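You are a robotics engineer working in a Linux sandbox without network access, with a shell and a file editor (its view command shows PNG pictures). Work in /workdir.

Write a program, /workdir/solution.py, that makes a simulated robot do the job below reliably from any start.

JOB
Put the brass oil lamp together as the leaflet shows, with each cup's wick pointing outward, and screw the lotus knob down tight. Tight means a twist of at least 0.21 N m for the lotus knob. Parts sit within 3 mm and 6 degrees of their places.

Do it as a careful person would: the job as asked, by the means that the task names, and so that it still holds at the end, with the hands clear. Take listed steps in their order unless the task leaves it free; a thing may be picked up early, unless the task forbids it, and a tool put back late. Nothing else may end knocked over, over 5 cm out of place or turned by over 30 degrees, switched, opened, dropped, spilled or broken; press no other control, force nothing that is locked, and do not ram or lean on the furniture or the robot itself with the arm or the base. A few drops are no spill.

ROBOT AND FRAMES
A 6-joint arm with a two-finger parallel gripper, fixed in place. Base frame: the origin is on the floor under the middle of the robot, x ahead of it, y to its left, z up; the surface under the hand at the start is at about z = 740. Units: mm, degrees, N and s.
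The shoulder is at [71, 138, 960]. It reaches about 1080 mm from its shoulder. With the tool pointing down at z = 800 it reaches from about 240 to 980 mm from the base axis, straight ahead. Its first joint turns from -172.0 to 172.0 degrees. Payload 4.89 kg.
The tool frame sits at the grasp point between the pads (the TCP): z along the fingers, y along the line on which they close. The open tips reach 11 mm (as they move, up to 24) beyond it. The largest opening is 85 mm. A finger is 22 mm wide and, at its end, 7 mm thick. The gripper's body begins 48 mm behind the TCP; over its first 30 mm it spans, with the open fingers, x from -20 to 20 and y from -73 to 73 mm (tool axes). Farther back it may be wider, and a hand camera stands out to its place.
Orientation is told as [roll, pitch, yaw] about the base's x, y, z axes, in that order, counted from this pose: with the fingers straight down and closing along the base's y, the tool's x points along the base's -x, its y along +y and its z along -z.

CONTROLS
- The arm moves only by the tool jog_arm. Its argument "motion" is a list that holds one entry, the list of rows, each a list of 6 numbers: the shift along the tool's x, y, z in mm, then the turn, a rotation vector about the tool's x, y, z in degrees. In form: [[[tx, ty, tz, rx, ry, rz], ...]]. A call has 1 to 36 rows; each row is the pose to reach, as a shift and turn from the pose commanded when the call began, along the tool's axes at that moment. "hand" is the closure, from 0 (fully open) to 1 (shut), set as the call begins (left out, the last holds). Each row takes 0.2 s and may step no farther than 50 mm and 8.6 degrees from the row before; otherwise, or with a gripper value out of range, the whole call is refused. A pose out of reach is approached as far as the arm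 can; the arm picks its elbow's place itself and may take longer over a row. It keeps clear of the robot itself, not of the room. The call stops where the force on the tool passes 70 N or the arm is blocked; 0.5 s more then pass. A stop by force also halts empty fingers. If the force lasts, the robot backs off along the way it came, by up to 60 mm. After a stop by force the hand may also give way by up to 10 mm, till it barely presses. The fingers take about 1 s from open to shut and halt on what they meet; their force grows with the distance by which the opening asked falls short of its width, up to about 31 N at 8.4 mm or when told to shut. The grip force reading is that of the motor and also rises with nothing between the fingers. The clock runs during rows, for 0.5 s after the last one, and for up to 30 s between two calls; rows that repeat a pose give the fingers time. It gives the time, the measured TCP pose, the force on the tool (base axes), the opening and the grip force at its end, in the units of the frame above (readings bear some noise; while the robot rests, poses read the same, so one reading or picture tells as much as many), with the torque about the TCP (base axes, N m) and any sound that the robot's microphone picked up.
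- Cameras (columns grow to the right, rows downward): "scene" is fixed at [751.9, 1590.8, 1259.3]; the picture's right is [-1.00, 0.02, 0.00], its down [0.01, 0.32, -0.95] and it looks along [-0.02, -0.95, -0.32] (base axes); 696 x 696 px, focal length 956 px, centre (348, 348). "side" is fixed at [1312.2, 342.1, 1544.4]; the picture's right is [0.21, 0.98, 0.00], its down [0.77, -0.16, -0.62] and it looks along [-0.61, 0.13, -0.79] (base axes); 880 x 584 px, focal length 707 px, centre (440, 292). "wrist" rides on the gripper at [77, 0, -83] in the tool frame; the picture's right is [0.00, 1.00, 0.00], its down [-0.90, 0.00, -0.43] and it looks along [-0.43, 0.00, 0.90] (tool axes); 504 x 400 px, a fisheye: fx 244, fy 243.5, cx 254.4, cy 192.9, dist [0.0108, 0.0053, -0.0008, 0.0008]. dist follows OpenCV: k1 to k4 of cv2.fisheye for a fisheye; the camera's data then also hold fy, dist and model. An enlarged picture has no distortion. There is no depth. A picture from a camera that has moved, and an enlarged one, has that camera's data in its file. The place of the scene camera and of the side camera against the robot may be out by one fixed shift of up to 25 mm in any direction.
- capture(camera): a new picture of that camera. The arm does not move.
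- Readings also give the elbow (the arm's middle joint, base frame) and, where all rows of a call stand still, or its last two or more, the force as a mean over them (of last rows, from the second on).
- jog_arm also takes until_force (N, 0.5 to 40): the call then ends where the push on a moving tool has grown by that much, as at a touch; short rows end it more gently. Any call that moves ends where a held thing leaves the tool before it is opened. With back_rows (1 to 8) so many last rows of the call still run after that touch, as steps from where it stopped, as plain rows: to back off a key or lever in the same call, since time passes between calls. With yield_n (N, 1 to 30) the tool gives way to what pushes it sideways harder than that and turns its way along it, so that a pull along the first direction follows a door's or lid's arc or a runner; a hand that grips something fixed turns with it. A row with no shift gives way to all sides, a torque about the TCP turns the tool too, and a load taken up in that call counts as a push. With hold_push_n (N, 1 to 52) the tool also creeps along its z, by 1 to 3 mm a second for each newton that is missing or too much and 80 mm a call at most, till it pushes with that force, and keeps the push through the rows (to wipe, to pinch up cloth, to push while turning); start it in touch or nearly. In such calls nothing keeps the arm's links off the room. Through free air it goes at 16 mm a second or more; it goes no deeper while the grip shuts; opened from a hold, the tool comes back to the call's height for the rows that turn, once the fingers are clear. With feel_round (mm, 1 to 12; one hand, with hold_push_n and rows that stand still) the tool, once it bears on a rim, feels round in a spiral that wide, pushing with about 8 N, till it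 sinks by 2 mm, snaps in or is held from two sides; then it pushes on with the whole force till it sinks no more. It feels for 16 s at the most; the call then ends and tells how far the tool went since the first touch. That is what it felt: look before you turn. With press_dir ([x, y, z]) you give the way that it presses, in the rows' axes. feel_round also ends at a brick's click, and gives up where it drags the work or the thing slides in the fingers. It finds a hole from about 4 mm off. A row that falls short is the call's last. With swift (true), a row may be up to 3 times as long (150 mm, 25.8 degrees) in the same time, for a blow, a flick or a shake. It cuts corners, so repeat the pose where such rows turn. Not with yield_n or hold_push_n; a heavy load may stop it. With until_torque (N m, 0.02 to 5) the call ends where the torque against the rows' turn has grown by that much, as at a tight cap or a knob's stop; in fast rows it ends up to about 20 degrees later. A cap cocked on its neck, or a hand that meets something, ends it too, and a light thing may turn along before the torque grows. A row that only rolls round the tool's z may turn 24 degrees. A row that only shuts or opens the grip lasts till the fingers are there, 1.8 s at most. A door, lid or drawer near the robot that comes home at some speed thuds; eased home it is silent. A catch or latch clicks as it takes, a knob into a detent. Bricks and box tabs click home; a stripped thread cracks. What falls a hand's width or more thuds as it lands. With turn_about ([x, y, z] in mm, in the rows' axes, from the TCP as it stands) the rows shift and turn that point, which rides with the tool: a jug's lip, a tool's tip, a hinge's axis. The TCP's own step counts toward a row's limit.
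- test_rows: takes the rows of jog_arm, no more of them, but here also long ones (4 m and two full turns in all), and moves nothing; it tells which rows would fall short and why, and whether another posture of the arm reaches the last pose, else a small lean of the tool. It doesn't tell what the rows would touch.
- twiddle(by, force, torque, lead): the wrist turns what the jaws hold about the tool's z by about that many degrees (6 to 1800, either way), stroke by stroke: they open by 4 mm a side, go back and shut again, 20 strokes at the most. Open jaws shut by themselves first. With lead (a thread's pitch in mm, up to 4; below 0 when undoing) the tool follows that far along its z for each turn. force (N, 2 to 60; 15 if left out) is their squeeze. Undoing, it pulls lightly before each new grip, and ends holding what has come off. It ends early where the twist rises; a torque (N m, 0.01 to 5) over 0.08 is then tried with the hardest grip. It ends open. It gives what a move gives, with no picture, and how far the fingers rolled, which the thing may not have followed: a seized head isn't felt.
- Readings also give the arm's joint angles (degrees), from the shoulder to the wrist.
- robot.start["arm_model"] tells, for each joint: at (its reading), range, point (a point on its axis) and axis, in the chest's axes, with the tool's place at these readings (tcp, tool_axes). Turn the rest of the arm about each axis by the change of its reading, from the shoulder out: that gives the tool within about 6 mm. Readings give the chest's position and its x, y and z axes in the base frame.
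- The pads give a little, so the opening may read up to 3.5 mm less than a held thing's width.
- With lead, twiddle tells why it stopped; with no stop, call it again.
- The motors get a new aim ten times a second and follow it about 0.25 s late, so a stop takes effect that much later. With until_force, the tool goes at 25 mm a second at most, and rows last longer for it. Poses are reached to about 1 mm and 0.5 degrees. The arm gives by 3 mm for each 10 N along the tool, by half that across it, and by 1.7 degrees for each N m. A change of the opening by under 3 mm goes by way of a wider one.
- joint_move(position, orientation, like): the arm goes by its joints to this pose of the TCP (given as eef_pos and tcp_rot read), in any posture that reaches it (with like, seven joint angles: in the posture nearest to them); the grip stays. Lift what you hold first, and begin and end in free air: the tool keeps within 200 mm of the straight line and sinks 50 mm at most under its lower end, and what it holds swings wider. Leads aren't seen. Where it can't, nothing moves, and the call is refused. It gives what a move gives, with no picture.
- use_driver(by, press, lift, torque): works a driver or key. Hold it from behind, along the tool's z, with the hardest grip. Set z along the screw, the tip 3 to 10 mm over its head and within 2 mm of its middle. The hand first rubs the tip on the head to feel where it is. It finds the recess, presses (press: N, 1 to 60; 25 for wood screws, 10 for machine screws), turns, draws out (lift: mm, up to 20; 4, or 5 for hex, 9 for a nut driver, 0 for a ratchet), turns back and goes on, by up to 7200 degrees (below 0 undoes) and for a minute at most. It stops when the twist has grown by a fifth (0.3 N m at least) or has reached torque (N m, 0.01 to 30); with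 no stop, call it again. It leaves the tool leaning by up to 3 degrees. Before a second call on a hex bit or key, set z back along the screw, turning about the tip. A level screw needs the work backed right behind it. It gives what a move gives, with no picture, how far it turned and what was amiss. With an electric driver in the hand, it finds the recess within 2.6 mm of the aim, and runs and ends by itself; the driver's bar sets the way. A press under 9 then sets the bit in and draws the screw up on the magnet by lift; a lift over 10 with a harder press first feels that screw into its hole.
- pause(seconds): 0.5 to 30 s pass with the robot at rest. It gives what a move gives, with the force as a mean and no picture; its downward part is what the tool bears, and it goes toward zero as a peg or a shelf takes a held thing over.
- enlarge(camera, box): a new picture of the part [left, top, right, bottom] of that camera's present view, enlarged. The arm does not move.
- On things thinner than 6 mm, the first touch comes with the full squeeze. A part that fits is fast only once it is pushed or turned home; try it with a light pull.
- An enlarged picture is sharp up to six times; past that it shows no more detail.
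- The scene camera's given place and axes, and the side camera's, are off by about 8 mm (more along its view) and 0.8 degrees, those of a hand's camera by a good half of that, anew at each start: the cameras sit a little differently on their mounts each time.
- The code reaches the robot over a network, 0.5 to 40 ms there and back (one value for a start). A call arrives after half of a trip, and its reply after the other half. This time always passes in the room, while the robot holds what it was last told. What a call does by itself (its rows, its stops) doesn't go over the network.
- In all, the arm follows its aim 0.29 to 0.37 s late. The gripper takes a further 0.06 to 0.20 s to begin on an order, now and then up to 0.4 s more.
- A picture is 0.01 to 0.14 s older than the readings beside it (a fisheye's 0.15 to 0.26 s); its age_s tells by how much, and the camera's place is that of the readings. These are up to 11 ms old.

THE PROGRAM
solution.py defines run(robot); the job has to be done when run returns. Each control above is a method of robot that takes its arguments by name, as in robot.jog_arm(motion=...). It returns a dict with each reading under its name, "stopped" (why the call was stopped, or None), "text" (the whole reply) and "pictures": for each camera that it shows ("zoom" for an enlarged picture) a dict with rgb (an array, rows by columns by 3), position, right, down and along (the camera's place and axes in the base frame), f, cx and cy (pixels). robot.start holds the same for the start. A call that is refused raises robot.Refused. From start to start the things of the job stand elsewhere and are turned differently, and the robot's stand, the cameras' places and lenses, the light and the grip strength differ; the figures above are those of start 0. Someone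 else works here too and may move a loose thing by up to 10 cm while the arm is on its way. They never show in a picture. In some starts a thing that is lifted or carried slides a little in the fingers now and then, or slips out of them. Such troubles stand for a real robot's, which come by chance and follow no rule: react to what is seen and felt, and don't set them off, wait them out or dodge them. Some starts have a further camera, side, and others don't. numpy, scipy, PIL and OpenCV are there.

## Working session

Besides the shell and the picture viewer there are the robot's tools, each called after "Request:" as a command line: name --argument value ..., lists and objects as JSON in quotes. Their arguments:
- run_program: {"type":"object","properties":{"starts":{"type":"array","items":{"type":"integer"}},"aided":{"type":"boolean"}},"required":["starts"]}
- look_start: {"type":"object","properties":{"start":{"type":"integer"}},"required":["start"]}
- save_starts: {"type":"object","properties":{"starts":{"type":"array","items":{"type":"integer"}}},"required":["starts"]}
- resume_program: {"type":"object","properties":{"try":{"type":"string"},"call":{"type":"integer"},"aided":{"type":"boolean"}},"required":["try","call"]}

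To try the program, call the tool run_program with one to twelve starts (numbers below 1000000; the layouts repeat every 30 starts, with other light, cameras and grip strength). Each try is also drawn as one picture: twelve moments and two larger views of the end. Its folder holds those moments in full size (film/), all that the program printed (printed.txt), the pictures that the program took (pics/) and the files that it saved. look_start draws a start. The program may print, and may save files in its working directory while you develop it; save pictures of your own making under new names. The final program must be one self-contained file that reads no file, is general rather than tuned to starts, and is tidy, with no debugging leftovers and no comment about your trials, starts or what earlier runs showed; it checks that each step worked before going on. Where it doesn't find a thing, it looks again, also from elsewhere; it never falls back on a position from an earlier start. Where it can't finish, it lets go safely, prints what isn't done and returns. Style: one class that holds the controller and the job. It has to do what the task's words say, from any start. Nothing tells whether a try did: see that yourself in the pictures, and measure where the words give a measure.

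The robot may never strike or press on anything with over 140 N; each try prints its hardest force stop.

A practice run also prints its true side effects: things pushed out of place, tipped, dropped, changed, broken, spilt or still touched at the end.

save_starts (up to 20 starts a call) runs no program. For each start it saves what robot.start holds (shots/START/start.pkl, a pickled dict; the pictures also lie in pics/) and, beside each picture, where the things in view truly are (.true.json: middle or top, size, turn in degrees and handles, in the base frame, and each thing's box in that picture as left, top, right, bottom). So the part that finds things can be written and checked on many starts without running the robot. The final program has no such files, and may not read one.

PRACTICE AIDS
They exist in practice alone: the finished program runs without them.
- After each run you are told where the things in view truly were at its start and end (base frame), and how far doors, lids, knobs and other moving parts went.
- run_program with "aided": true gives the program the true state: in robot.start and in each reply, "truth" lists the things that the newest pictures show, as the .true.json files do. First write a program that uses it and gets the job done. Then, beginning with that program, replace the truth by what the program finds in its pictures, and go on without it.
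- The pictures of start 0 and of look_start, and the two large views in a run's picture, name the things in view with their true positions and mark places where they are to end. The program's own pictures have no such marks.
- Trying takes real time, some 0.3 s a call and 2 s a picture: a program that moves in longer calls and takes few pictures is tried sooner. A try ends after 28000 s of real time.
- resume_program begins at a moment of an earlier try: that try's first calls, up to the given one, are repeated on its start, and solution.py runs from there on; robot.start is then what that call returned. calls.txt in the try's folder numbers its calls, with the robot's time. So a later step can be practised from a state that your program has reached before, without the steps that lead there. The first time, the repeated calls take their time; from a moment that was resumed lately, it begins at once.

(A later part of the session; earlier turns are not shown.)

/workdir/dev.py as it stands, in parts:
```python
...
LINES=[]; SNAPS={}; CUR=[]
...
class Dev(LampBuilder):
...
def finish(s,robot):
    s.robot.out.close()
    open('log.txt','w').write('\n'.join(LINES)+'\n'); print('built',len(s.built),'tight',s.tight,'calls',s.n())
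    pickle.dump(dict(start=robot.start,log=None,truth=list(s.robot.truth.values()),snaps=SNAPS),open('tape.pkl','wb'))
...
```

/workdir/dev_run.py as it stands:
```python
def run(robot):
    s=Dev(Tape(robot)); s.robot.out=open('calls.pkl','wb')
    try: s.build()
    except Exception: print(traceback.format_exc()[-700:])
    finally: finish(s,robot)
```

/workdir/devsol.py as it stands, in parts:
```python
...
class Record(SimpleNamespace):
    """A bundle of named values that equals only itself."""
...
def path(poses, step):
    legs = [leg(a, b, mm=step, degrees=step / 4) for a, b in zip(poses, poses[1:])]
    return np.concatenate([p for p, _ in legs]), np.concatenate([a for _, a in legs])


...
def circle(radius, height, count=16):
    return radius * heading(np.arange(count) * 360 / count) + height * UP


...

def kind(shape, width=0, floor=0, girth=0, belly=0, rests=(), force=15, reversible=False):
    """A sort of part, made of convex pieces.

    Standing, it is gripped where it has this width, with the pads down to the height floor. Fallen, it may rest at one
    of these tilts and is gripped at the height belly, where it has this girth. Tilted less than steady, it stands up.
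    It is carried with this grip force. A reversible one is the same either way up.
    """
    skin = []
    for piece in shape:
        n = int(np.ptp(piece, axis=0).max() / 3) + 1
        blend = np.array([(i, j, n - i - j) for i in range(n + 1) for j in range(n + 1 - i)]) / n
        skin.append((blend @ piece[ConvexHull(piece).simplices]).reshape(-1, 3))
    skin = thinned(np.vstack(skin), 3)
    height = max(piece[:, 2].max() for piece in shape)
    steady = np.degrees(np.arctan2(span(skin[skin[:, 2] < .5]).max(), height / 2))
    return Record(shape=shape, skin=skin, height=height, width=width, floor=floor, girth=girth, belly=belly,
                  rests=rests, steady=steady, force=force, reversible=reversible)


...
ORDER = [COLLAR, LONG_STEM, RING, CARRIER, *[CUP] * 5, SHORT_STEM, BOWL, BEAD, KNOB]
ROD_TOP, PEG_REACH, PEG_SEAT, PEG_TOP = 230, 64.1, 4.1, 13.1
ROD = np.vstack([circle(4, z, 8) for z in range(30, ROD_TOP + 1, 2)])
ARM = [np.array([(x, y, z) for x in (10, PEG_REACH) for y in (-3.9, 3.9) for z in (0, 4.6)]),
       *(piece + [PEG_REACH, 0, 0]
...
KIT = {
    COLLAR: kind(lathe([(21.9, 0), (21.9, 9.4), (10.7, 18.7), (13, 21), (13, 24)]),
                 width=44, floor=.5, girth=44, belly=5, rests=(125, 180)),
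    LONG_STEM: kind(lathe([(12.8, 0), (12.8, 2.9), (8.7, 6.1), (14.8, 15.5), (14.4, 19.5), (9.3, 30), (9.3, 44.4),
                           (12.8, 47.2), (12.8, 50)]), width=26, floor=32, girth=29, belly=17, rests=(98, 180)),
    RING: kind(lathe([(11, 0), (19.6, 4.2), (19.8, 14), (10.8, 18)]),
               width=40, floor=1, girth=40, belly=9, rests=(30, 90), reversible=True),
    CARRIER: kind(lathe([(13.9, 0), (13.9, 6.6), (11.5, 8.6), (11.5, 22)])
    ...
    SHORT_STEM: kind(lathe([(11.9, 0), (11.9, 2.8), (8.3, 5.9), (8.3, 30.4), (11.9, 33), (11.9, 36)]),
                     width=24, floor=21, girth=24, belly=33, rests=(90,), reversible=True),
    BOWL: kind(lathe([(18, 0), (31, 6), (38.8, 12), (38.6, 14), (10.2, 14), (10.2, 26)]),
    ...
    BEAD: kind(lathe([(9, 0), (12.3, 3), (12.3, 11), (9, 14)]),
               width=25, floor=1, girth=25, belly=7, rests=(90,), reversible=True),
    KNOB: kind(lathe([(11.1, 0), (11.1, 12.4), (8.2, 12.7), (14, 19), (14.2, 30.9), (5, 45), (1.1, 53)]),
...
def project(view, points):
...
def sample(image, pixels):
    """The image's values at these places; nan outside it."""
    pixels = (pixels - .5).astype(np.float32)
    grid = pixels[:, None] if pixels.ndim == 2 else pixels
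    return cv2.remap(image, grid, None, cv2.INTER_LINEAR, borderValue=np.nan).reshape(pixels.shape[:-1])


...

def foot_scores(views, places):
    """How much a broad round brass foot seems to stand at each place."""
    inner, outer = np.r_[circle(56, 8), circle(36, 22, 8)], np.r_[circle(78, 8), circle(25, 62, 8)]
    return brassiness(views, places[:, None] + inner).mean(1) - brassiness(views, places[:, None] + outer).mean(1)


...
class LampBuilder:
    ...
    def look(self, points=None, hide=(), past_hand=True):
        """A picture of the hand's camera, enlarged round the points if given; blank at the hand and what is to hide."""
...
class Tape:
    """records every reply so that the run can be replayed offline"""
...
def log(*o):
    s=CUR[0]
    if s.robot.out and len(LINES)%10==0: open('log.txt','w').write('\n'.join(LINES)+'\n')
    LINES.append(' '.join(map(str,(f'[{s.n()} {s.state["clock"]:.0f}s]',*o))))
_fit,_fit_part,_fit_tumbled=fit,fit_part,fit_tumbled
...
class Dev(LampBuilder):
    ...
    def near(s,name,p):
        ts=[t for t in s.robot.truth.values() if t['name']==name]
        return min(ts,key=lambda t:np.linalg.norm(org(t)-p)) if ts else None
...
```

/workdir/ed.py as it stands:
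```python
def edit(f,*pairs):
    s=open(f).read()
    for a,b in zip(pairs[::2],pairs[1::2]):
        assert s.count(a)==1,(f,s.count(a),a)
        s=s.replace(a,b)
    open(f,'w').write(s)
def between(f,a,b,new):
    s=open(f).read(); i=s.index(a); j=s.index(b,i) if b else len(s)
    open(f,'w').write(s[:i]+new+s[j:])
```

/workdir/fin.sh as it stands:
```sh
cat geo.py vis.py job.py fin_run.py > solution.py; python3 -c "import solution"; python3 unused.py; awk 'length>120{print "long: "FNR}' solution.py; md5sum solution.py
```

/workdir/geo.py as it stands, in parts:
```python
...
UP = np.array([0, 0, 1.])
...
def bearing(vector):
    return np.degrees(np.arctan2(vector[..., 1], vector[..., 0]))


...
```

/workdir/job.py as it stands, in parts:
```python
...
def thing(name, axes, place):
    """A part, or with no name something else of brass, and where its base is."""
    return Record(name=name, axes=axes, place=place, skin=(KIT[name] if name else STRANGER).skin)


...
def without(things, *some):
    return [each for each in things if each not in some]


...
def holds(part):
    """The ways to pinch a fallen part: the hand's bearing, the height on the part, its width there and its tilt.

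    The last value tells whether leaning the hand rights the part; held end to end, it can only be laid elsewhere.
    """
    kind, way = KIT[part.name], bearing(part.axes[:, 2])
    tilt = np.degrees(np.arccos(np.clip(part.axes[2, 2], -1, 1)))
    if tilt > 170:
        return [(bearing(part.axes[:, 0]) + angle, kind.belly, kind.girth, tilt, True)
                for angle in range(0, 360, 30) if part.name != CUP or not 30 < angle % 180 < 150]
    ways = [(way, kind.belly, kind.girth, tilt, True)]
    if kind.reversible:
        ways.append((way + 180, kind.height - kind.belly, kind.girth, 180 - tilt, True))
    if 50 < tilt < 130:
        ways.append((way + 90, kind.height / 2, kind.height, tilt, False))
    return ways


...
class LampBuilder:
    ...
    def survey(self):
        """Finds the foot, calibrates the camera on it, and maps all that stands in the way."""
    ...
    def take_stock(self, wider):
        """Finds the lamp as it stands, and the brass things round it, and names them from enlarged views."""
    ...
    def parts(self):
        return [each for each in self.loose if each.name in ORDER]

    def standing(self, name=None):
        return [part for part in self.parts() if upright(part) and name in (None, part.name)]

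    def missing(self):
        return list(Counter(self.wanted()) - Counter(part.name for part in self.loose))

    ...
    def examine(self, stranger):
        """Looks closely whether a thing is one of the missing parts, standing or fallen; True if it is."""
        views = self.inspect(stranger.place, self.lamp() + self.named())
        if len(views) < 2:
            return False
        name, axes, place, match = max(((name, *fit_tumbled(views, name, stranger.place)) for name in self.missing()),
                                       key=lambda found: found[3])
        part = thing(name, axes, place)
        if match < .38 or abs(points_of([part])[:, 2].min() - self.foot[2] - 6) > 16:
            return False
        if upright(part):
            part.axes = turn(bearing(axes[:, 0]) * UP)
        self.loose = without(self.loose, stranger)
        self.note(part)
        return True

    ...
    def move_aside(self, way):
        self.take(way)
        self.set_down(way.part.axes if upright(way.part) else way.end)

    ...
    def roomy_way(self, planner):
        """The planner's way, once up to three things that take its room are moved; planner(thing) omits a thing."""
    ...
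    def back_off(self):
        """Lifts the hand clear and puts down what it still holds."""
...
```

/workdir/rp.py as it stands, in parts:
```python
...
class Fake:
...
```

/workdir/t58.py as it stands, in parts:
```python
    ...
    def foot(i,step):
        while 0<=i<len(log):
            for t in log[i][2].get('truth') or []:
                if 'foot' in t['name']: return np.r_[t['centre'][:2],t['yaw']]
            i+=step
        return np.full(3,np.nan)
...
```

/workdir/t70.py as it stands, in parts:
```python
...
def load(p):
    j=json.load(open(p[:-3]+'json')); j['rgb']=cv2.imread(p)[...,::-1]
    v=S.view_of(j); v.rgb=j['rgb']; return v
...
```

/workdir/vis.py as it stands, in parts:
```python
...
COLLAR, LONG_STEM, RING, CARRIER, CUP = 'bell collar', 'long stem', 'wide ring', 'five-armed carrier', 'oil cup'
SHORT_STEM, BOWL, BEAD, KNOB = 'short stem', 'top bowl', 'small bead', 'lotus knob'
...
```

View /workdir/v/a.png

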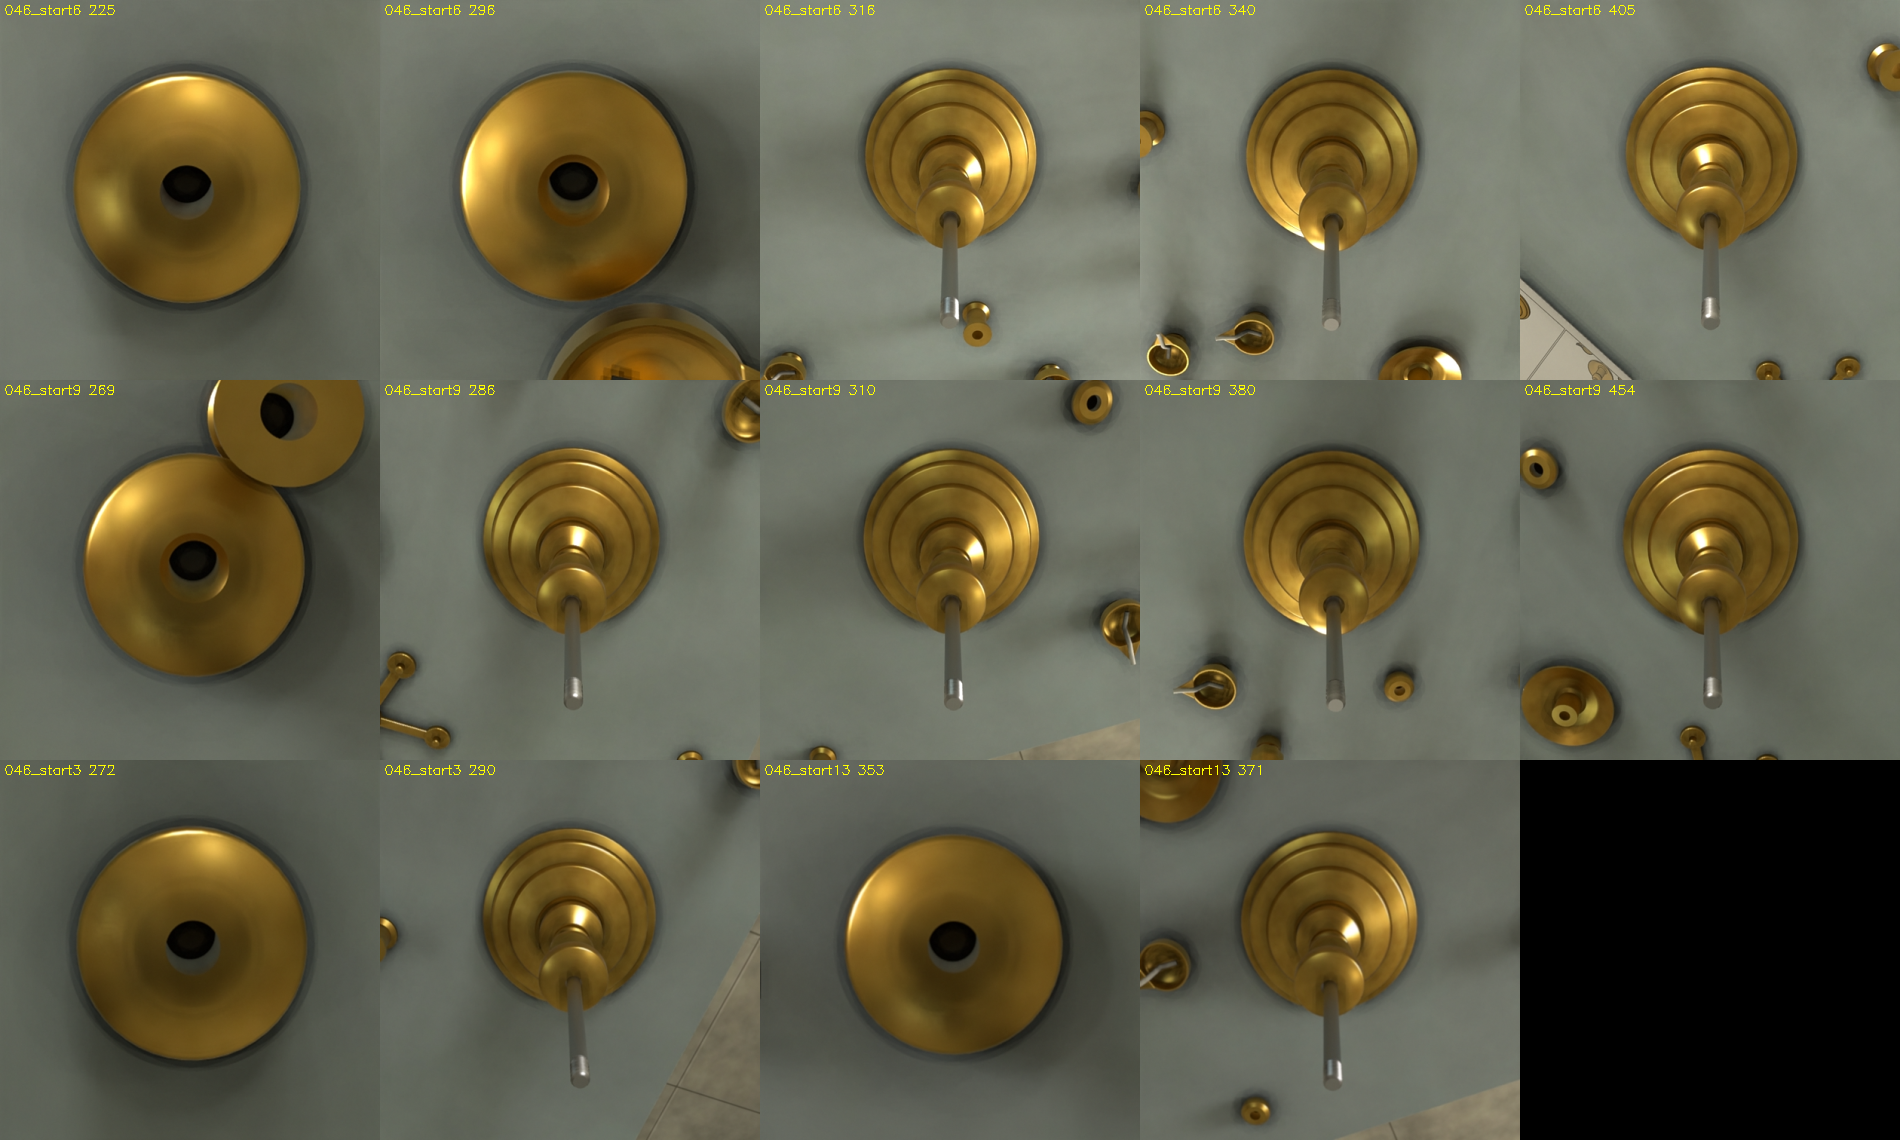

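```bash
cd /workdir; cat > t75.py <<'EOF'
"""collect examine views of the three near-symmetric parts"""
import re,glob,os,numpy as np,cv2,pickle,rp
import devsol as S
from scipy.spatial.transform import Rotation
cases=[]
for R in sorted(glob.glob('runs/04*')):
    if not os.path.exists(R+'/tape.pkl') or not os.path.exists(R+'/calls.pkl'): continue
    L=open(R+'/log.txt').read()
    found=re.findall(r'\[(\d+) \d+s\] tumbled (wide ring|small bead|short stem) (\d) (\[.*?\]) tilt (\S+) m (\S+) \((\[.*?\]), (\d+)\)',L)
    found=[f for f in found if float(f[5])>.38]
    if not found: continue
    T=rp.load(R[5:])
    for n,name,k,place,tilt,m,tc,tt in found:
        n=int(n); s=rp.at(S,T,max(x for x in T['snaps'] if x<=n)); s.held=None
        idx=[i for i in range(n) if T['log'][i][0]=='enlarge'][-int(k):]
        views=[]
        for i in idx:
            s.state=T['log'][i-1][2]; s.robot=S.Tape(rp.Fake(T,i)); v=s.look(np.array([eval(place)])); v.rgb=T['log'][i][2]['pictures']['zoom']['rgb']; views.append(v)
        t=s.near(name,np.array(eval(place)))
        c=np.r_[eval(tc)[:2],s.foot[2]]
        axes,pl,match=S._fit_tumbled(views,name,c)
        print(R[5:],n,name,round(match,2),axes[:,2].round(2),t,views[0].rgb.shape,flush=True)
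        cases.append(dict(run=R[5:],n=n,name=name,views=[{k:x for k,x in v.__dict__.items() if k not in('grey','yellow','tint')} for v in views],axes=axes,place=pl,truth=t))
pickle.dump(cases,open('v/ends.pkl','wb'))
EOF
python3 t75.py | cut -c1-330; cat > t76.py <<'EOF'
import pickle,numpy as np,cv2
import devsol as S
C=pickle.load(open('v/ends.pkl','rb')); rows=[]
x,y=np.mgrid[-11:11:.125,-11:11:.125]
for c in C:
    h=S.KIT[c['name']].height; ims=[]
    for d in c['views']:
        v=S.Record(**d); ax=c['axes']
        to=v.eye-c['place']; to/=np.linalg.norm(to); cs=to@ax[:,2]
        g=c['place']+np.dstack([x,y,0*x+h*(cs>0)])@ax.T
        px=S.project(v,g)
        im=np.dstack([np.nan_to_num(S.sample(v.rgb[...,k].astype(np.float32),px)) for k in (2,1,0)]).astype(np.uint8).copy()
        cv2.putText(im,f"{c['name'][-4:]} {c['truth']['tilt']} {cs:.2f}",(2,12),0,.42,(255,255,255),1); ims.append(im)
    while len(ims)<4: ims.append(ims[0]*0)
    rows.append(np.hstack(ims+[np.zeros((176,8,3),np.uint8)]))
while len(rows)%2: rows.append(rows[0]*0)
cv2.imwrite('v/a.png',np.vstack([np.hstack(rows[i:i+2]) for i in range(0,len(rows),2)]))
EOF
python3 t76.py
```

```text
043_start15 343 short stem 0.89 [ 0.3   0.95 -0.  ] {'name': 'short stem', 'centre': [500.0, -322.0, 751.0], 'size': [24.0, 24.0, 36.0], 'yaw': -18.0, 'tilt': 90, 'foot_top_z': [735.0, 767.0]} (504, 504, 3)
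043_start15 396 short stem 0.78 [ 0.09  1.   -0.  ] {'name': 'short stem', 'centre': [514.0, -358.0, 751.0], 'size': [24.0, 24.0, 36.0], 'yaw': -5.0, 'tilt': 90, 'foot_top_z': [735.0, 767.0]} (504, 504, 3)
043_start15 423 short stem 0.89 [-0.01 -0.01  1.  ] {'name': 'short stem', 'centre': [537.0, -376.0, 758.0], 'size': [24.0, 24.0, 36.0], 'yaw': 176.0, 'tilt': 0, 'foot_top_z': [740.0, 776.0]} (504, 504, 3)
043_start19 365 short stem 0.8 [ 0.43 -0.9   0.  ] {'name': 'short stem', 'centre': [671.0, 264.0, 751.0], 'size': [24.0, 24.0, 36.0], 'yaw': -154.0, 'tilt': 90, 'foot_top_z': [735.0, 767.0]} (504, 504, 3)
043_start19 393 short stem 0.84 [ 0.83 -0.56  0.  ] {'name': 'short stem', 'centre': [712.0, 258.0, 751.0], 'size': [24.0, 24.0, 36.0], 'yaw': -124.0, 'tilt': 90, 'foot_top_z': [735.0, 767.0]} (504, 504, 3)
043_start19 418 short stem 0.92 [0. 0. 1.] {'name': 'short stem', 'centre': [671.0, 276.0, 758.0], 'size': [24.0, 24.0, 36.0], 'yaw': 168.0, 'tilt': 180, 'foot_top_z': [740.0, 776.0]} (504, 504, 3)
043_start19 597 wide ring 0.66 [ 0.52 -0.85 -0.01] {'name': 'wide ring', 'centre': [727.0, 407.0, 758.0], 'size': [40.0, 40.0, 18.0], 'yaw': -150.0, 'tilt': 90, 'foot_top_z': [732.0, 785.0]} (504, 504, 3)
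043_start19 622 wide ring 0.79 [0.02 0.   1.  ] {'name': 'wide ring', 'centre': [774.0, 422.0, 749.0], 'size': [40.0, 40.0, 18.0], 'yaw': 144.0, 'tilt': 0, 'foot_top_z': [740.0, 758.0]} (504, 504, 3)
046_start13 657 short stem 0.67 [ 0.45 -0.89  0.  ] {'name': 'short stem', 'centre': [375.0, 548.0, 751.0], 'size': [24.0, 24.0, 36.0], 'yaw': -153.0, 'tilt': 90, 'foot_top_z': [735.0, 767.0]} (504, 504, 3)
046_start13 685 short stem 0.87 [ 0.93 -0.37 -0.  ] {'name': 'short stem', 'centre': [558.0, 548.0, 751.0], 'size': [24.0, 24.0, 36.0], 'yaw': -112.0, 'tilt': 90, 'foot_top_z': [735.0, 767.0]} (504, 504, 3)
046_start13 712 short stem 0.84 [-0. -0.  1.] {'name': 'short stem', 'centre': [504.0, 547.0, 758.0], 'size': [24.0, 24.0, 36.0], 'yaw': -161.0, 'tilt': 0, 'foot_top_z': [740.0, 776.0]} (504, 504, 3)
046_start13 824 small bead 0.82 [0.   0.03 1.  ] {'name': 'small bead', 'centre': [412.0, 813.0, 747.0], 'size': [25.0, 25.0, 14.0], 'yaw': 86.0, 'tilt': 0, 'foot_top_z': [740.0, 754.0]} (504, 504, 3)
046_start2 333 wide ring 0.84 [-0.01  0.02  1.  ] {'name': 'wide ring', 'centre': [398.0, 848.0, 749.0], 'size': [40.0, 40.0, 18.0], 'yaw': 61.0, 'tilt': 0, 'foot_top_z': [740.0, 758.0]} (504, 504, 3)
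046_start2 790 short stem 0.83 [-0.56 -0.83  0.  ] {'name': 'short stem', 'centre': [286.0, 528.0, 751.0], 'size': [24.0, 24.0, 36.0], 'yaw': 146.0, 'tilt': 90, 'foot_top_z': [735.0, 767.0]} (504, 504, 3)
046_start2 812 short stem 0.91 [-0.  0.  1.] {'name': 'short stem', 'centre': [207.0, 679.0, 758.0], 'size': [24.0, 24.0, 36.0], 'yaw': 123.0, 'tilt': 0, 'foot_top_z': [740.0, 776.0]} (504, 504, 3)
046_start2 922 small bead 0.84 [0.03 0.02 1.  ] {'name': 'small bead', 'centre': [191.0, 738.0, 747.0], 'size': [25.0, 25.0, 14.0], 'yaw': -176.0, 'tilt': 0, 'foot_top_z': [740.0, 754.0]} (504, 504, 3)
046_start3 614 small bead 0.89 [0.01 0.   1.  ] {'name': 'small bead', 'centre': [24.0, 619.0, 747.0], 'size': [25.0, 25.0, 14.0], 'yaw': 134.0, 'tilt': 0, 'foot_top_z': [740.0, 754.0]} (504, 504, 3)
046_start6 295 wide ring 0.82 [-0.   -0.02  1.  ] {'name': 'wide ring', 'centre': [794.0, -362.0, 749.0], 'size': [40.0, 40.0, 18.0], 'yaw': -71.0, 'tilt': 180, 'foot_top_z': [740.0, 758.0]} (504, 504, 3)
046_start6 903 short stem 0.82 [-0. -0.  1.] {'name': 'short stem', 'centre': [751.0, -190.0, 758.0], 'size': [24.0, 24.0, 36.0], 'yaw': -78.0, 'tilt': 0, 'foot_top_z': [740.0, 776.0]} (504, 504, 3)
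046_start6 1016 small bead 0.74 [ 0.03 -0.02  1.  ] {'name': 'small bead', 'centre': [590.0, 128.0, 747.0], 'size': [25.0, 25.0, 14.0], 'yaw': 118.0, 'tilt': 0, 'foot_top_z': [740.0, 754.0]} (504, 504, 3)
046_start9 251 wide ring 0.79 [0.01 0.02 1.  ] {'name': 'wide ring', 'centre': [468.0, 820.0, 749.0], 'size': [40.0, 40.0, 18.0], 'yaw': -10.0, 'tilt': 180, 'foot_top_z': [740.0, 758.0]} (504, 504, 3)
046_start9 251 short stem 0.77 [-0.    0.01  1.  ] {'name': 'short stem', 'centre': [474.0, 850.0, 758.0], 'size': [24.0, 24.0, 36.0], 'yaw': -151.0, 'tilt': 0, 'foot_top_z': [740.0, 776.0]} (504, 504, 3)
046_start9 266 short stem 0.75 [0. 0. 1.] {'name': 'short stem', 'centre': [474.0, 850.0, 758.0], 'size': [24.0, 24.0, 36.0], 'yaw': -151.0, 'tilt': 0, 'foot_top_z': [740.0, 776.0]} (504, 504, 3)
046_start9 804 small bead 0.88 [ 0.02 -0.01  1.  ] {'name': 'small bead', 'centre': [97.0, 573.0, 747.0], 'size': [25.0, 25.0, 14.0], 'yaw': -77.0, 'tilt': 180, 'foot_top_z': [740.0, 754.0]} (504, 504, 3)
```

View /workdir/v/a.png

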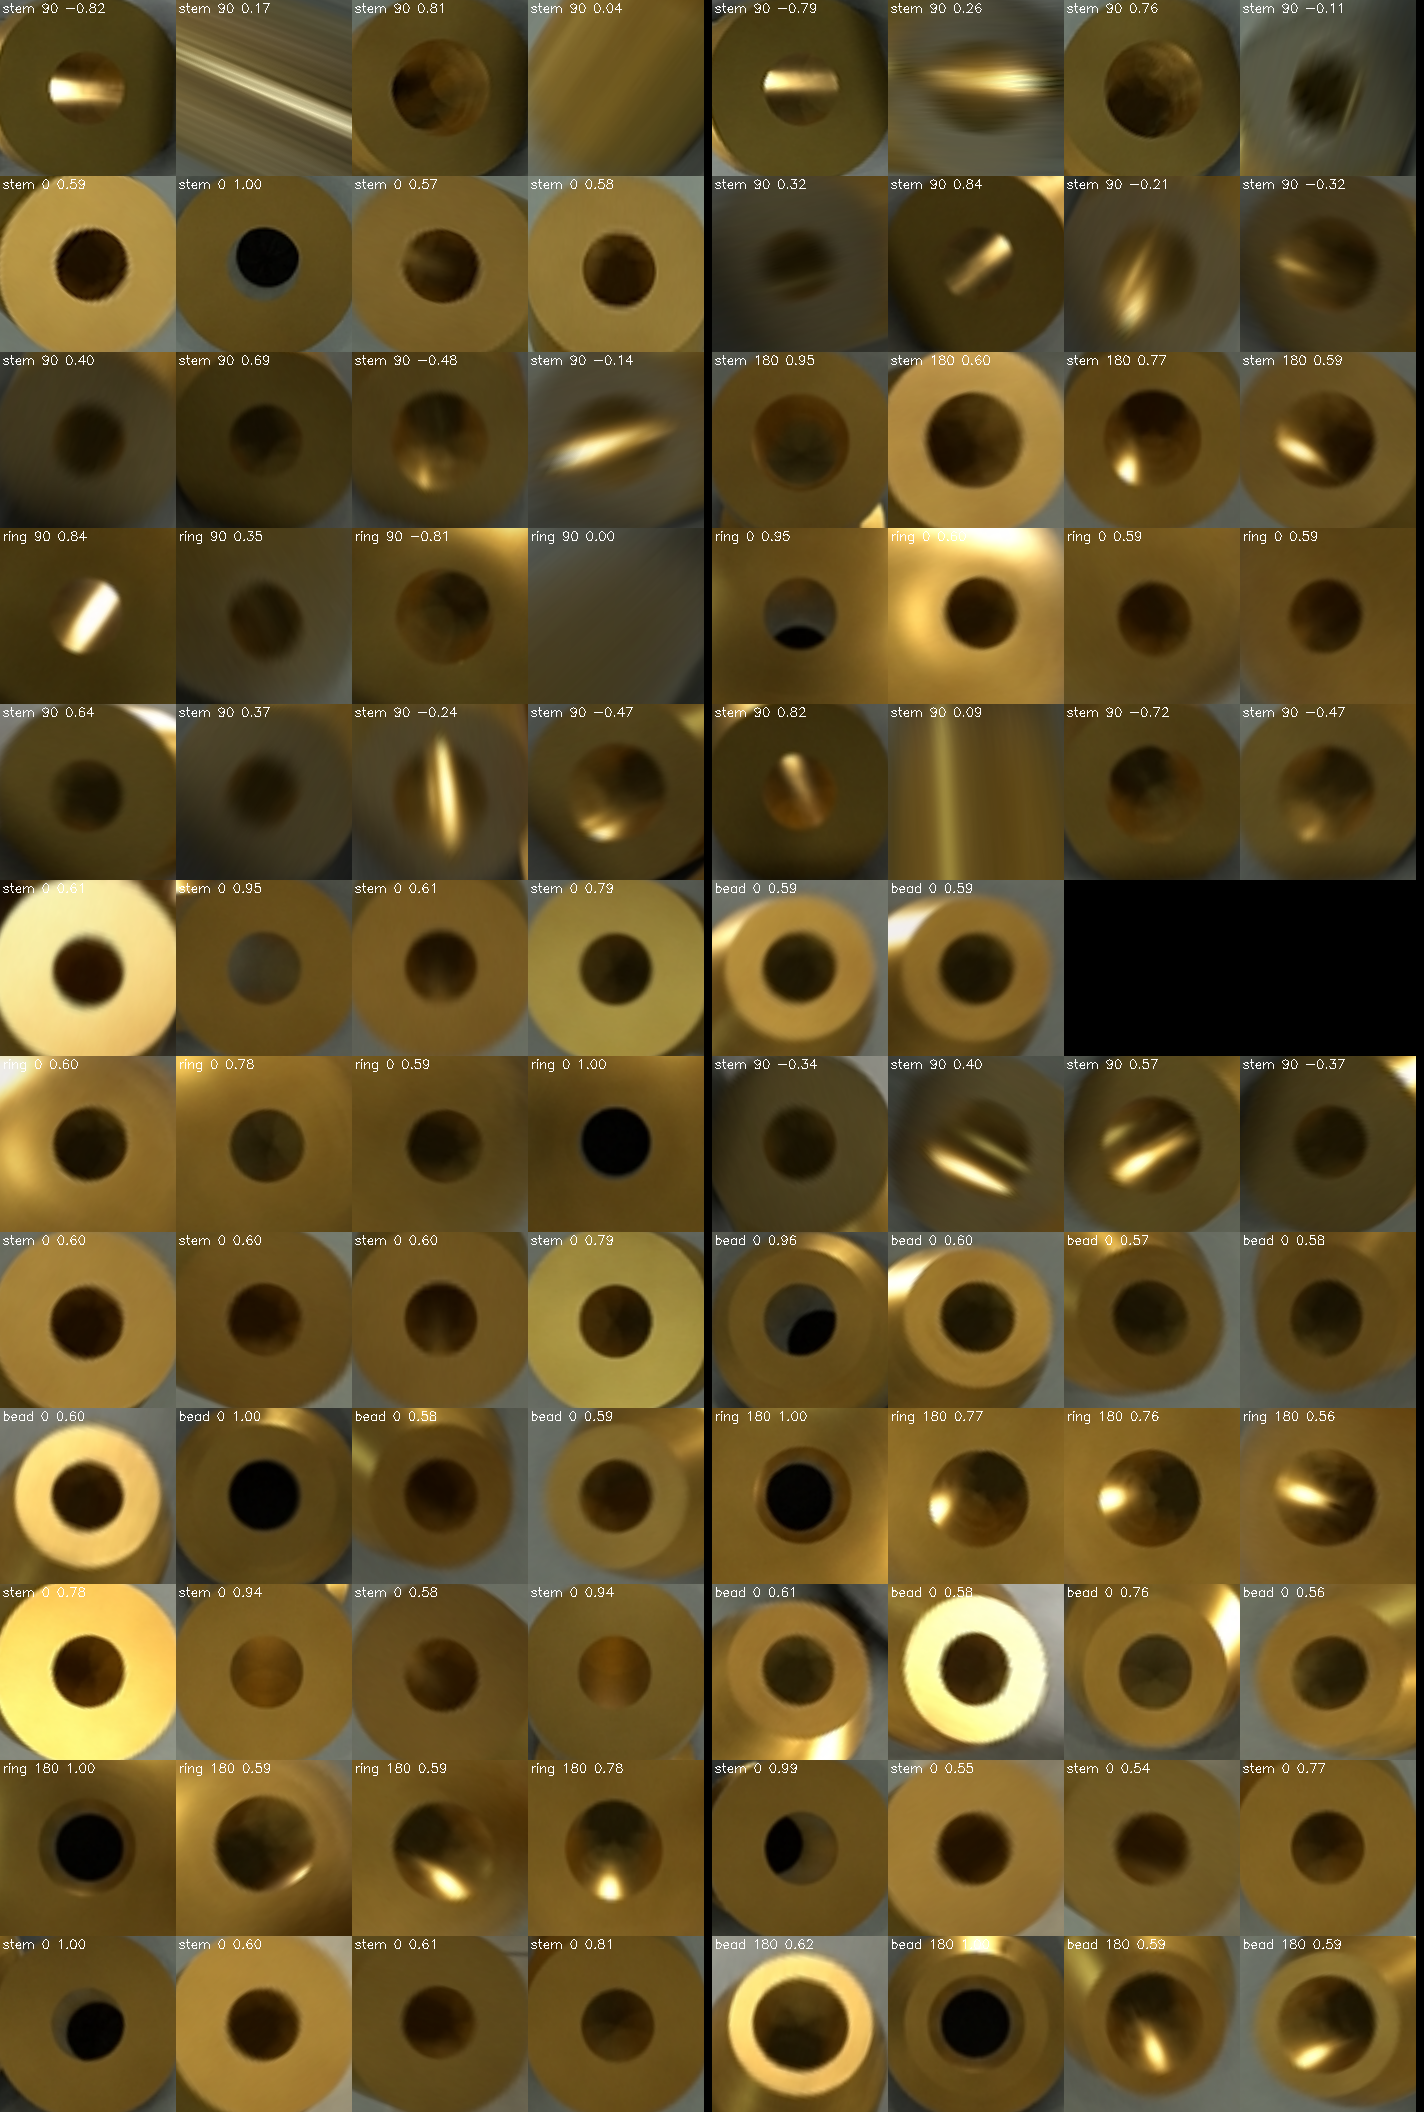

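```bash
cd /workdir && python3 - <<'EOF'
from ed import edit
edit('vis.py',
"def kind(shape, width=0, floor=0, girth=0, belly=0, rests=(), force=15, reversible=False):",
"def kind(shape, width=0, floor=0, girth=0, belly=0, rests=(), force=15, mirrored=False):",
"It is carried with this grip force. A reversible one is the same either way up.",
"It is carried with this grip force. A mirrored one has the same outline either way up.",
"force=force, reversible=reversible)","force=force, mirrored=mirrored)",
"rests=(30, 90), reversible=True","rests=(30, 90), mirrored=True",
"belly=33, rests=(90,), reversible=True","belly=33, rests=(90,), mirrored=True",
"belly=7, rests=(90,), reversible=True","belly=7, rests=(90,), mirrored=True",
"ROD_TOP, PEG_REACH, PEG_SEAT, PEG_TOP = 230, 64.1, 4.1, 13.1\n",
"ROD_TOP, PEG_REACH, PEG_SEAT, PEG_TOP = 230, 64.1, 4.1, 13.1\nBORE, CHAMFER = 4.5, 6  # the radius of a part's hole at its top and at its underside\n",
"def foot_scores(views, places):",
'''def wrong_way_up(views, height, axes, place):
    """Whether the views show the wider mouth of a part's hole at the end that was taken for its top."""
    x, y = np.mgrid[-1:1.1:.25, -1:1.1:.25]
    shifts, votes = np.c_[x.ravel(), y.ravel(), 0 * x.ravel()][:, None], 0.
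    for view in views:
        facing = (view.eye - place) @ axes[:, 2] / np.linalg.norm(view.eye - place)
        contrasts = []
        for radius in (BORE, CHAMFER):
            rings = [place + (shifts + circle(radius + step, height * (facing > 0), 40)) @ axes.T for step in (-.5, .5)]
            inner, outer = (np.log(sample(view.grey, project(view, ring)) + 10) for ring in rings)
            contrasts.append(np.percentile(np.nan_to_num(np.abs(outer - inner)), 30, axis=1).max())
        slant = max(abs(facing) - .25, 0) * (1 - facing ** 2)  # seen end on, the bore shows through the chamfer
        votes += np.sign(facing) * slant * (contrasts[1] - contrasts[0]) / (sum(contrasts) + .03)
    return votes


def foot_scores(views, places):''')
EOF
cat geo.py vis.py job.py dev.py dev_run.py > devsol.py; cat > t77.py <<'EOF'
import pickle,numpy as np,time
import devsol as S
for c in pickle.load(open('v/ends.pkl','rb')):
    vs=[S.Record(**d) for d in c['views']]
    for v in vs: v.grey=v.rgb.astype(np.float32).mean(2); v.grey[np.isnan(v.brass)]=np.nan
    h=S.KIT[c['name']].height
    print(c['run'],c['n'],c['name'],c['truth']['tilt'],f"{S.wrong_way_up(vs,h,c['axes'],c['place']):.2f}",[round(float(S.wrong_way_up([v],h,c['axes'],c['place'])),2) for v in vs])
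EOF
python3 t77.py
```

```text
043_start15 343 short stem 90 0.20 [0.13, 0.0, 0.07, 0.0]
043_start15 396 short stem 90 0.22 [0.14, 0.0, 0.08, 0.0]
043_start15 423 short stem 0 -0.62 [-0.21, -0.0, -0.2, -0.21]
043_start19 365 short stem 90 -0.16 [-0.04, -0.1, 0.0, -0.01]
043_start19 393 short stem 90 -0.33 [-0.1, -0.18, -0.05, 0.0]
043_start19 418 short stem 180 0.37 [0.03, 0.16, 0.11, 0.07]
043_start19 597 wide ring 90 -0.27 [-0.1, -0.07, -0.1, 0.0]
043_start19 622 wide ring 0 -0.65 [-0.06, -0.2, -0.19, -0.2]
046_start13 657 short stem 90 -0.32 [-0.19, -0.08, 0.0, -0.05]
046_start13 685 short stem 90 -0.14 [-0.12, 0.0, -0.03, 0.01]
046_start13 712 short stem 0 -0.67 [-0.21, -0.06, -0.21, -0.19]
046_start13 824 small bead 0 -0.41 [-0.21, -0.21]
046_start2 333 wide ring 0 -0.59 [-0.2, -0.19, -0.2, -0.0]
046_start2 790 short stem 90 0.20 [0.07, -0.01, 0.05, 0.09]
046_start2 812 short stem 0 -0.82 [-0.22, -0.2, -0.21, -0.19]
046_start2 922 small bead 0 -0.65 [-0.05, -0.21, -0.19, -0.2]
046_start3 614 small bead 0 -0.61 [-0.21, -0.0, -0.2, -0.21]
046_start6 295 wide ring 180 0.34 [-0.0, 0.13, 0.13, 0.09]
046_start6 903 short stem 0 -0.54 [-0.2, -0.07, -0.19, -0.07]
046_start6 1016 small bead 0 -0.82 [-0.21, -0.21, -0.2, -0.19]
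046_start9 251 wide ring 180 0.26 [-0.0, 0.11, 0.03, 0.11]
046_start9 251 short stem 0 -0.59 [-0.01, -0.2, -0.19, -0.19]
046_start9 266 short stem 0 -0.59 [-0.0, -0.21, -0.2, -0.18]
046_start9 804 small bead 180 0.41 [0.19, -0.0, 0.1, 0.12]
```

```bash
cd /workdir && python3 - <<'EOF'
from ed import edit
edit('vis.py',"    return votes\n","    return votes > 0\n",
"rests=(30, 90), mirrored=True","rests=(30, 90, 180), mirrored=True",
"belly=33, rests=(90,), mirrored=True","belly=33, rests=(90, 180), mirrored=True",
"belly=7, rests=(90,), mirrored=True","belly=7, rests=(90, 180), mirrored=True")
edit('job.py',
"""    if tilt > 170:
        return [(bearing(part.axes[:, 0]) + angle, kind.belly, kind.girth, tilt, True)
""","""    if tilt > 170:
        belly = kind.height - kind.belly if kind.mirrored else kind.belly
        return [(bearing(part.axes[:, 0]) + angle, belly, kind.girth, tilt, True)
""",
"""    if kind.reversible:
        ways.append((way + 180, kind.height - kind.belly, kind.girth, 180 - tilt, True))
""","",
"""        part = thing(name, axes, place)
        if match < .38""","""        if KIT[name].mirrored and wrong_way_up(views, KIT[name].height, axes, place):
            axes, place = axes * [1, -1, -1], place + KIT[name].height * axes[:, 2]
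        part = thing(name, axes, place)
        if match < .38""")
EOF
cat > dev_flip.py <<'EOF'
_wwu=wrong_way_up; LIE=[False]
def wrong_way_up(*a):
    r=_wwu(*a); LINES[-1]+=f' flip={r}'; return r!=LIE[0]
def run(robot):
    s=Dev(Tape(robot)); s.robot.out=open('calls.pkl','wb')
    def fallen(): return without(s.parts(),*s.standing())
    def state(name): return f"{s.near(name,s.foot)['tilt']}"+('?' if name in s.missing() else '')
    def right(name,o,stock=False):
        for i in range(5):
            try:
                if name in s.missing() or stock and i==1: s.take_stock(0); o.append('stock '+state(name))
                if not fallen(): break
                way=s.roomy_way(partial(s.plan_righting,fallen()[0]))
                if way.room<0: o.append('no room'); break
                s.move_aside(way); o.append(f"{np.degrees(np.arccos(np.clip(way.end[2,2],-1,1))):.0f}>"+state(name))
            except Trouble as e:
                o.append(str(e)); s.back_off(); s.take_stock(0)
    try:
        for _ in range(3):
            try: s.survey(); s.take_stock(0); break
            except Trouble as e: print(e)
        for name in (BEAD,RING,SHORT_STEM):
            if not s.standing(name): continue
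            o=[name]; p=s.standing(name)[0]
            p.axes,p.place=p.axes*[1,-1,-1],p.place+KIT[name].height*UP
            LIE[0]=True; right(name,o); LIE[0]=False
            o.append('NOW'); s.take_stock(0); right(name,o,name==BEAD)
            print(*o,sep=' | ')
    except Exception: print(traceback.format_exc()[-700:])
    finally: finish(s,robot)
EOF
cat geo.py vis.py job.py dev.py dev_flip.py > solution.py; python3 -c "import solution"
```

```text
(no output)
```

Request:
run_program --starts '[2,7,10,19]' --aided true

```text
start 2: the program ran to its end; ended at 791 s after 466 calls; force stops 0; side effects: none; picture: runs/047_start2/film.png
truly, at the start (base frame, mm): lamp foot middle [316.0, 813.0, 855.0], turned 176.0 degrees; bell collar middle [432.0, 844.0, 752.0], turned 35.0 degrees; long stem middle [448.0, 737.0, 765.0], turned 142.0 degrees; wide ring middle [534.0, 873.0, 749.0], turned 55.0 degrees; five-armed carrier middle [503.0, 616.0, 751.0], turned 10.0 degrees; short stem middle [275.0, 510.0, 758.0], turned 124.0 degrees; top bowl middle [355.0, 662.0, 753.0], turned -101.0 degrees; small bead middle [75.0, 632.0, 747.0], turned 179.0 degrees; oil cup middle [245.0, 698.0, 754.0], turned 138.0 degrees; oil cup middle [156.0, 742.0, 754.0], turned -74.0 degrees; oil cup middle [-17.0, 789.0, 754.0], turned -80.0 degrees; oil cup middle [153.0, 611.0, 754.0], turned 99.0 degrees; oil cup middle [200.0, 832.0, 754.0], turned 0.0 degrees; lotus knob middle [44.0, 748.0, 766.0], turned 84.0 degrees; wooden piston middle [-80.0, 630.0, 776.0], turned 0.0 degrees; star die middle [-70.0, 545.0, 748.0], turned 0.0 degrees
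truly, at the end (base frame, mm): 
small bead | 78>90 | 1>180 | NOW
wide ring | 78>90 | 1>179 | NOW
WRONG short stem [265.7, 531.5, 739.9] 0.0 short stem [275.0, 510.0, 758.0] 124.0 0
short stem | 78>0 | 0>0 | NOW
built 0 tight False calls 466

start 7: the program ran to its end; ended at 798 s after 451 calls; force stops 0; side effects: none; picture: runs/047_start7/film.png
truly, at the start (base frame, mm): lamp foot middle [299.0, 748.0, 855.0], turned -179.0 degrees; bell collar middle [164.0, 844.0, 752.0], turned 178.0 degrees; long stem middle [402.0, 832.0, 765.0], turned -83.0 degrees; wide ring middle [472.0, 755.0, 749.0], turned 68.0 degrees; five-armed carrier middle [474.0, 644.0, 751.0], turned 3.0 degrees; short stem middle [531.0, 843.0, 758.0], turned 167.0 degrees; top bowl middle [276.0, 571.0, 753.0], turned -18.0 degrees; small bead middle [395.0, 530.0, 747.0], turned -5.0 degrees; oil cup middle [214.0, 928.0, 754.0], turned -134.0 degrees; oil cup middle [49.0, 831.0, 754.0], turned 80.0 degrees; oil cup middle [336.0, 885.0, 754.0], turned 69.0 degrees; oil cup middle [-12.0, 871.0, 754.0], turned -97.0 degrees; oil cup middle [124.0, 624.0, 754.0], turned 106.0 degrees; lotus knob middle [64.0, 590.0, 766.0], turned 39.0 degrees; leaflet middle [350.0, 394.0, 873.0], turned 180.0 degrees
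truly, at the end (base frame, mm): lamp foot middle [299.0, 748.0, 855.0], turned -179.0 degrees; bell collar middle [164.0, 844.0, 752.0], turned 178.0 degrees; long stem middle [402.0, 832.0, 765.0], turned -83.0 degrees; wide ring middle [32.0, 691.0, 749.0], turned 32.0 degrees; five-armed carrier middle [474.0, 644.0, 751.0], turned 3.0 degrees; short stem middle [372.0, 585.0, 758.0], turned 78.0 degrees; top bowl middle [276.0, 571.0, 753.0], turned -18.0 degrees; small bead middle [148.0, 699.0, 747.0], turned 165.0 degrees; oil cup middle [214.0, 928.0, 754.0], turned -134.0 degrees; oil cup middle [49.0, 831.0, 754.0], turned 80.0 degrees; oil cup middle [336.0, 885.0, 754.0], turned 69.0 degrees; oil cup middle [-12.0, 871.0, 754.0], turned -97.0 degrees; oil cup middle [124.0, 624.0, 754.0], turned 106.0 degrees; lotus knob middle [64.0, 590.0, 766.0], turned 39.0 degrees; leaflet middle [350.0, 394.0, 873.0], turned 180.0 degrees
small bead | 78>90 | 35>180 | NOW
wide ring | 78>90 | 2>180 | NOW
short stem | 78>90 | 18>180 | NOW
built 0 tight False calls 451

start 10: the program ran to its end; ended at 785 s after 450 calls; force stops 0; side effects: none; picture: runs/047_start10/film.png
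truly, at the start (base frame, mm): lamp foot middle [339.0, 698.0, 855.0], turned 173.0 degrees; bell collar middle [476.0, 859.0, 752.0], turned 0.0 degrees; long stem middle [552.0, 817.0, 765.0], turned 37.0 degrees; wide ring middle [392.0, 833.0, 749.0], turned 69.0 degrees; five-armed carrier middle [530.0, 592.0, 751.0], turned 83.0 degrees; short stem middle [582.0, 742.0, 758.0], turned -46.0 degrees; top bowl middle [352.0, 545.0, 753.0], turned 60.0 degrees; small bead middle [93.0, 544.0, 747.0], turned 48.0 degrees; oil cup middle [196.0, 806.0, 754.0], turned 142.0 degrees; oil cup middle [487.0, 746.0, 754.0], turned -133.0 degrees; oil cup middle [155.0, 591.0, 754.0], turned -116.0 degrees; oil cup middle [281.0, 845.0, 754.0], turned 22.0 degrees; oil cup middle [153.0, 672.0, 754.0], turned 58.0 degrees; lotus knob middle [235.0, 589.0, 766.0], turned -57.0 degrees; leaflet middle [358.0, 353.0, 873.0], turned 173.0 degrees
truly, at the end (base frame, mm): lamp foot middle [339.0, 698.0, 855.0], turned 173.0 degrees; bell collar middle [476.0, 859.0, 752.0], turned 0.0 degrees; long stem middle [552.0, 817.0, 765.0], turned 37.0 degrees; wide ring middle [145.0, 749.0, 749.0], turned 49.0 degrees; five-armed carrier middle [530.0, 592.0, 751.0], turned 83.0 degrees; short stem middle [93.0, 690.0, 758.0], turned 29.0 degrees; top bowl middle [352.0, 545.0, 753.0], turned 60.0 degrees; small bead middle [89.0, 544.0, 747.0], turned 84.0 degrees; oil cup middle [196.0, 806.0, 754.0], turned 142.0 degrees; oil cup middle [487.0, 746.0, 754.0], turned -133.0 degrees; oil cup middle [155.0, 591.0, 754.0], turned -116.0 degrees; oil cup middle [281.0, 845.0, 754.0], turned 22.0 degrees; oil cup middle [153.0, 672.0, 754.0], turned 58.0 degrees; lotus knob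 middle [235.0, 589.0, 766.0], turned -57.0 degrees; leaflet middle [358.0, 353.0, 873.0], turned 173.0 degrees
small bead | 84>90 | 30>180 | NOW
wide ring | 78>90 | 1>180 | NOW
short stem | 78>90 | 24>180 | NOW
built 0 tight False calls 450

start 19: the program ran to its end; ended at 764 s after 455 calls; force stops 0; side effects: none; picture: runs/047_start19/film.png
truly, at the start (base frame, mm): lamp foot middle [653.0, 378.0, 855.0], turned 175.0 degrees; bell collar middle [810.0, 284.0, 752.0], turned 120.0 degrees; long stem middle [863.0, 246.0, 765.0], turned 51.0 degrees; wide ring middle [776.0, 436.0, 749.0], turned 132.0 degrees; five-armed carrier middle [716.0, 151.0, 751.0], turned -40.0 degrees; short stem middle [608.0, 225.0, 758.0], turned -150.0 degrees; top bowl middle [368.0, 439.0, 753.0], turned 21.0 degrees; small bead middle [723.0, 523.0, 747.0], turned -93.0 degrees; oil cup middle [559.0, 691.0, 754.0], turned 10.0 degrees; oil cup middle [626.0, 614.0, 754.0], turned 89.0 degrees; oil cup middle [888.0, 341.0, 754.0], turned 171.0 degrees; oil cup middle [499.0, 473.0, 754.0], turned 81.0 degrees; oil cup middle [502.0, 318.0, 754.0], turned 54.0 degrees; lotus knob middle [496.0, 661.0, 766.0], turned 25.0 degrees; leaflet middle [455.0, 100.0, 873.0], turned 130.0 degrees
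truly, at the end (base frame, mm): 
small bead | 78>90 | 0>180 | NOW
wide ring | 78>90 | 1>179 | NOW
WRONG short stem [460.7, 390.2, 739.8] 0.0 oil cup [499.0, 473.0, 754.0] 81.0 0
short stem | 78>0 | 24>0 | NOW
built 0 tight False calls 455
```

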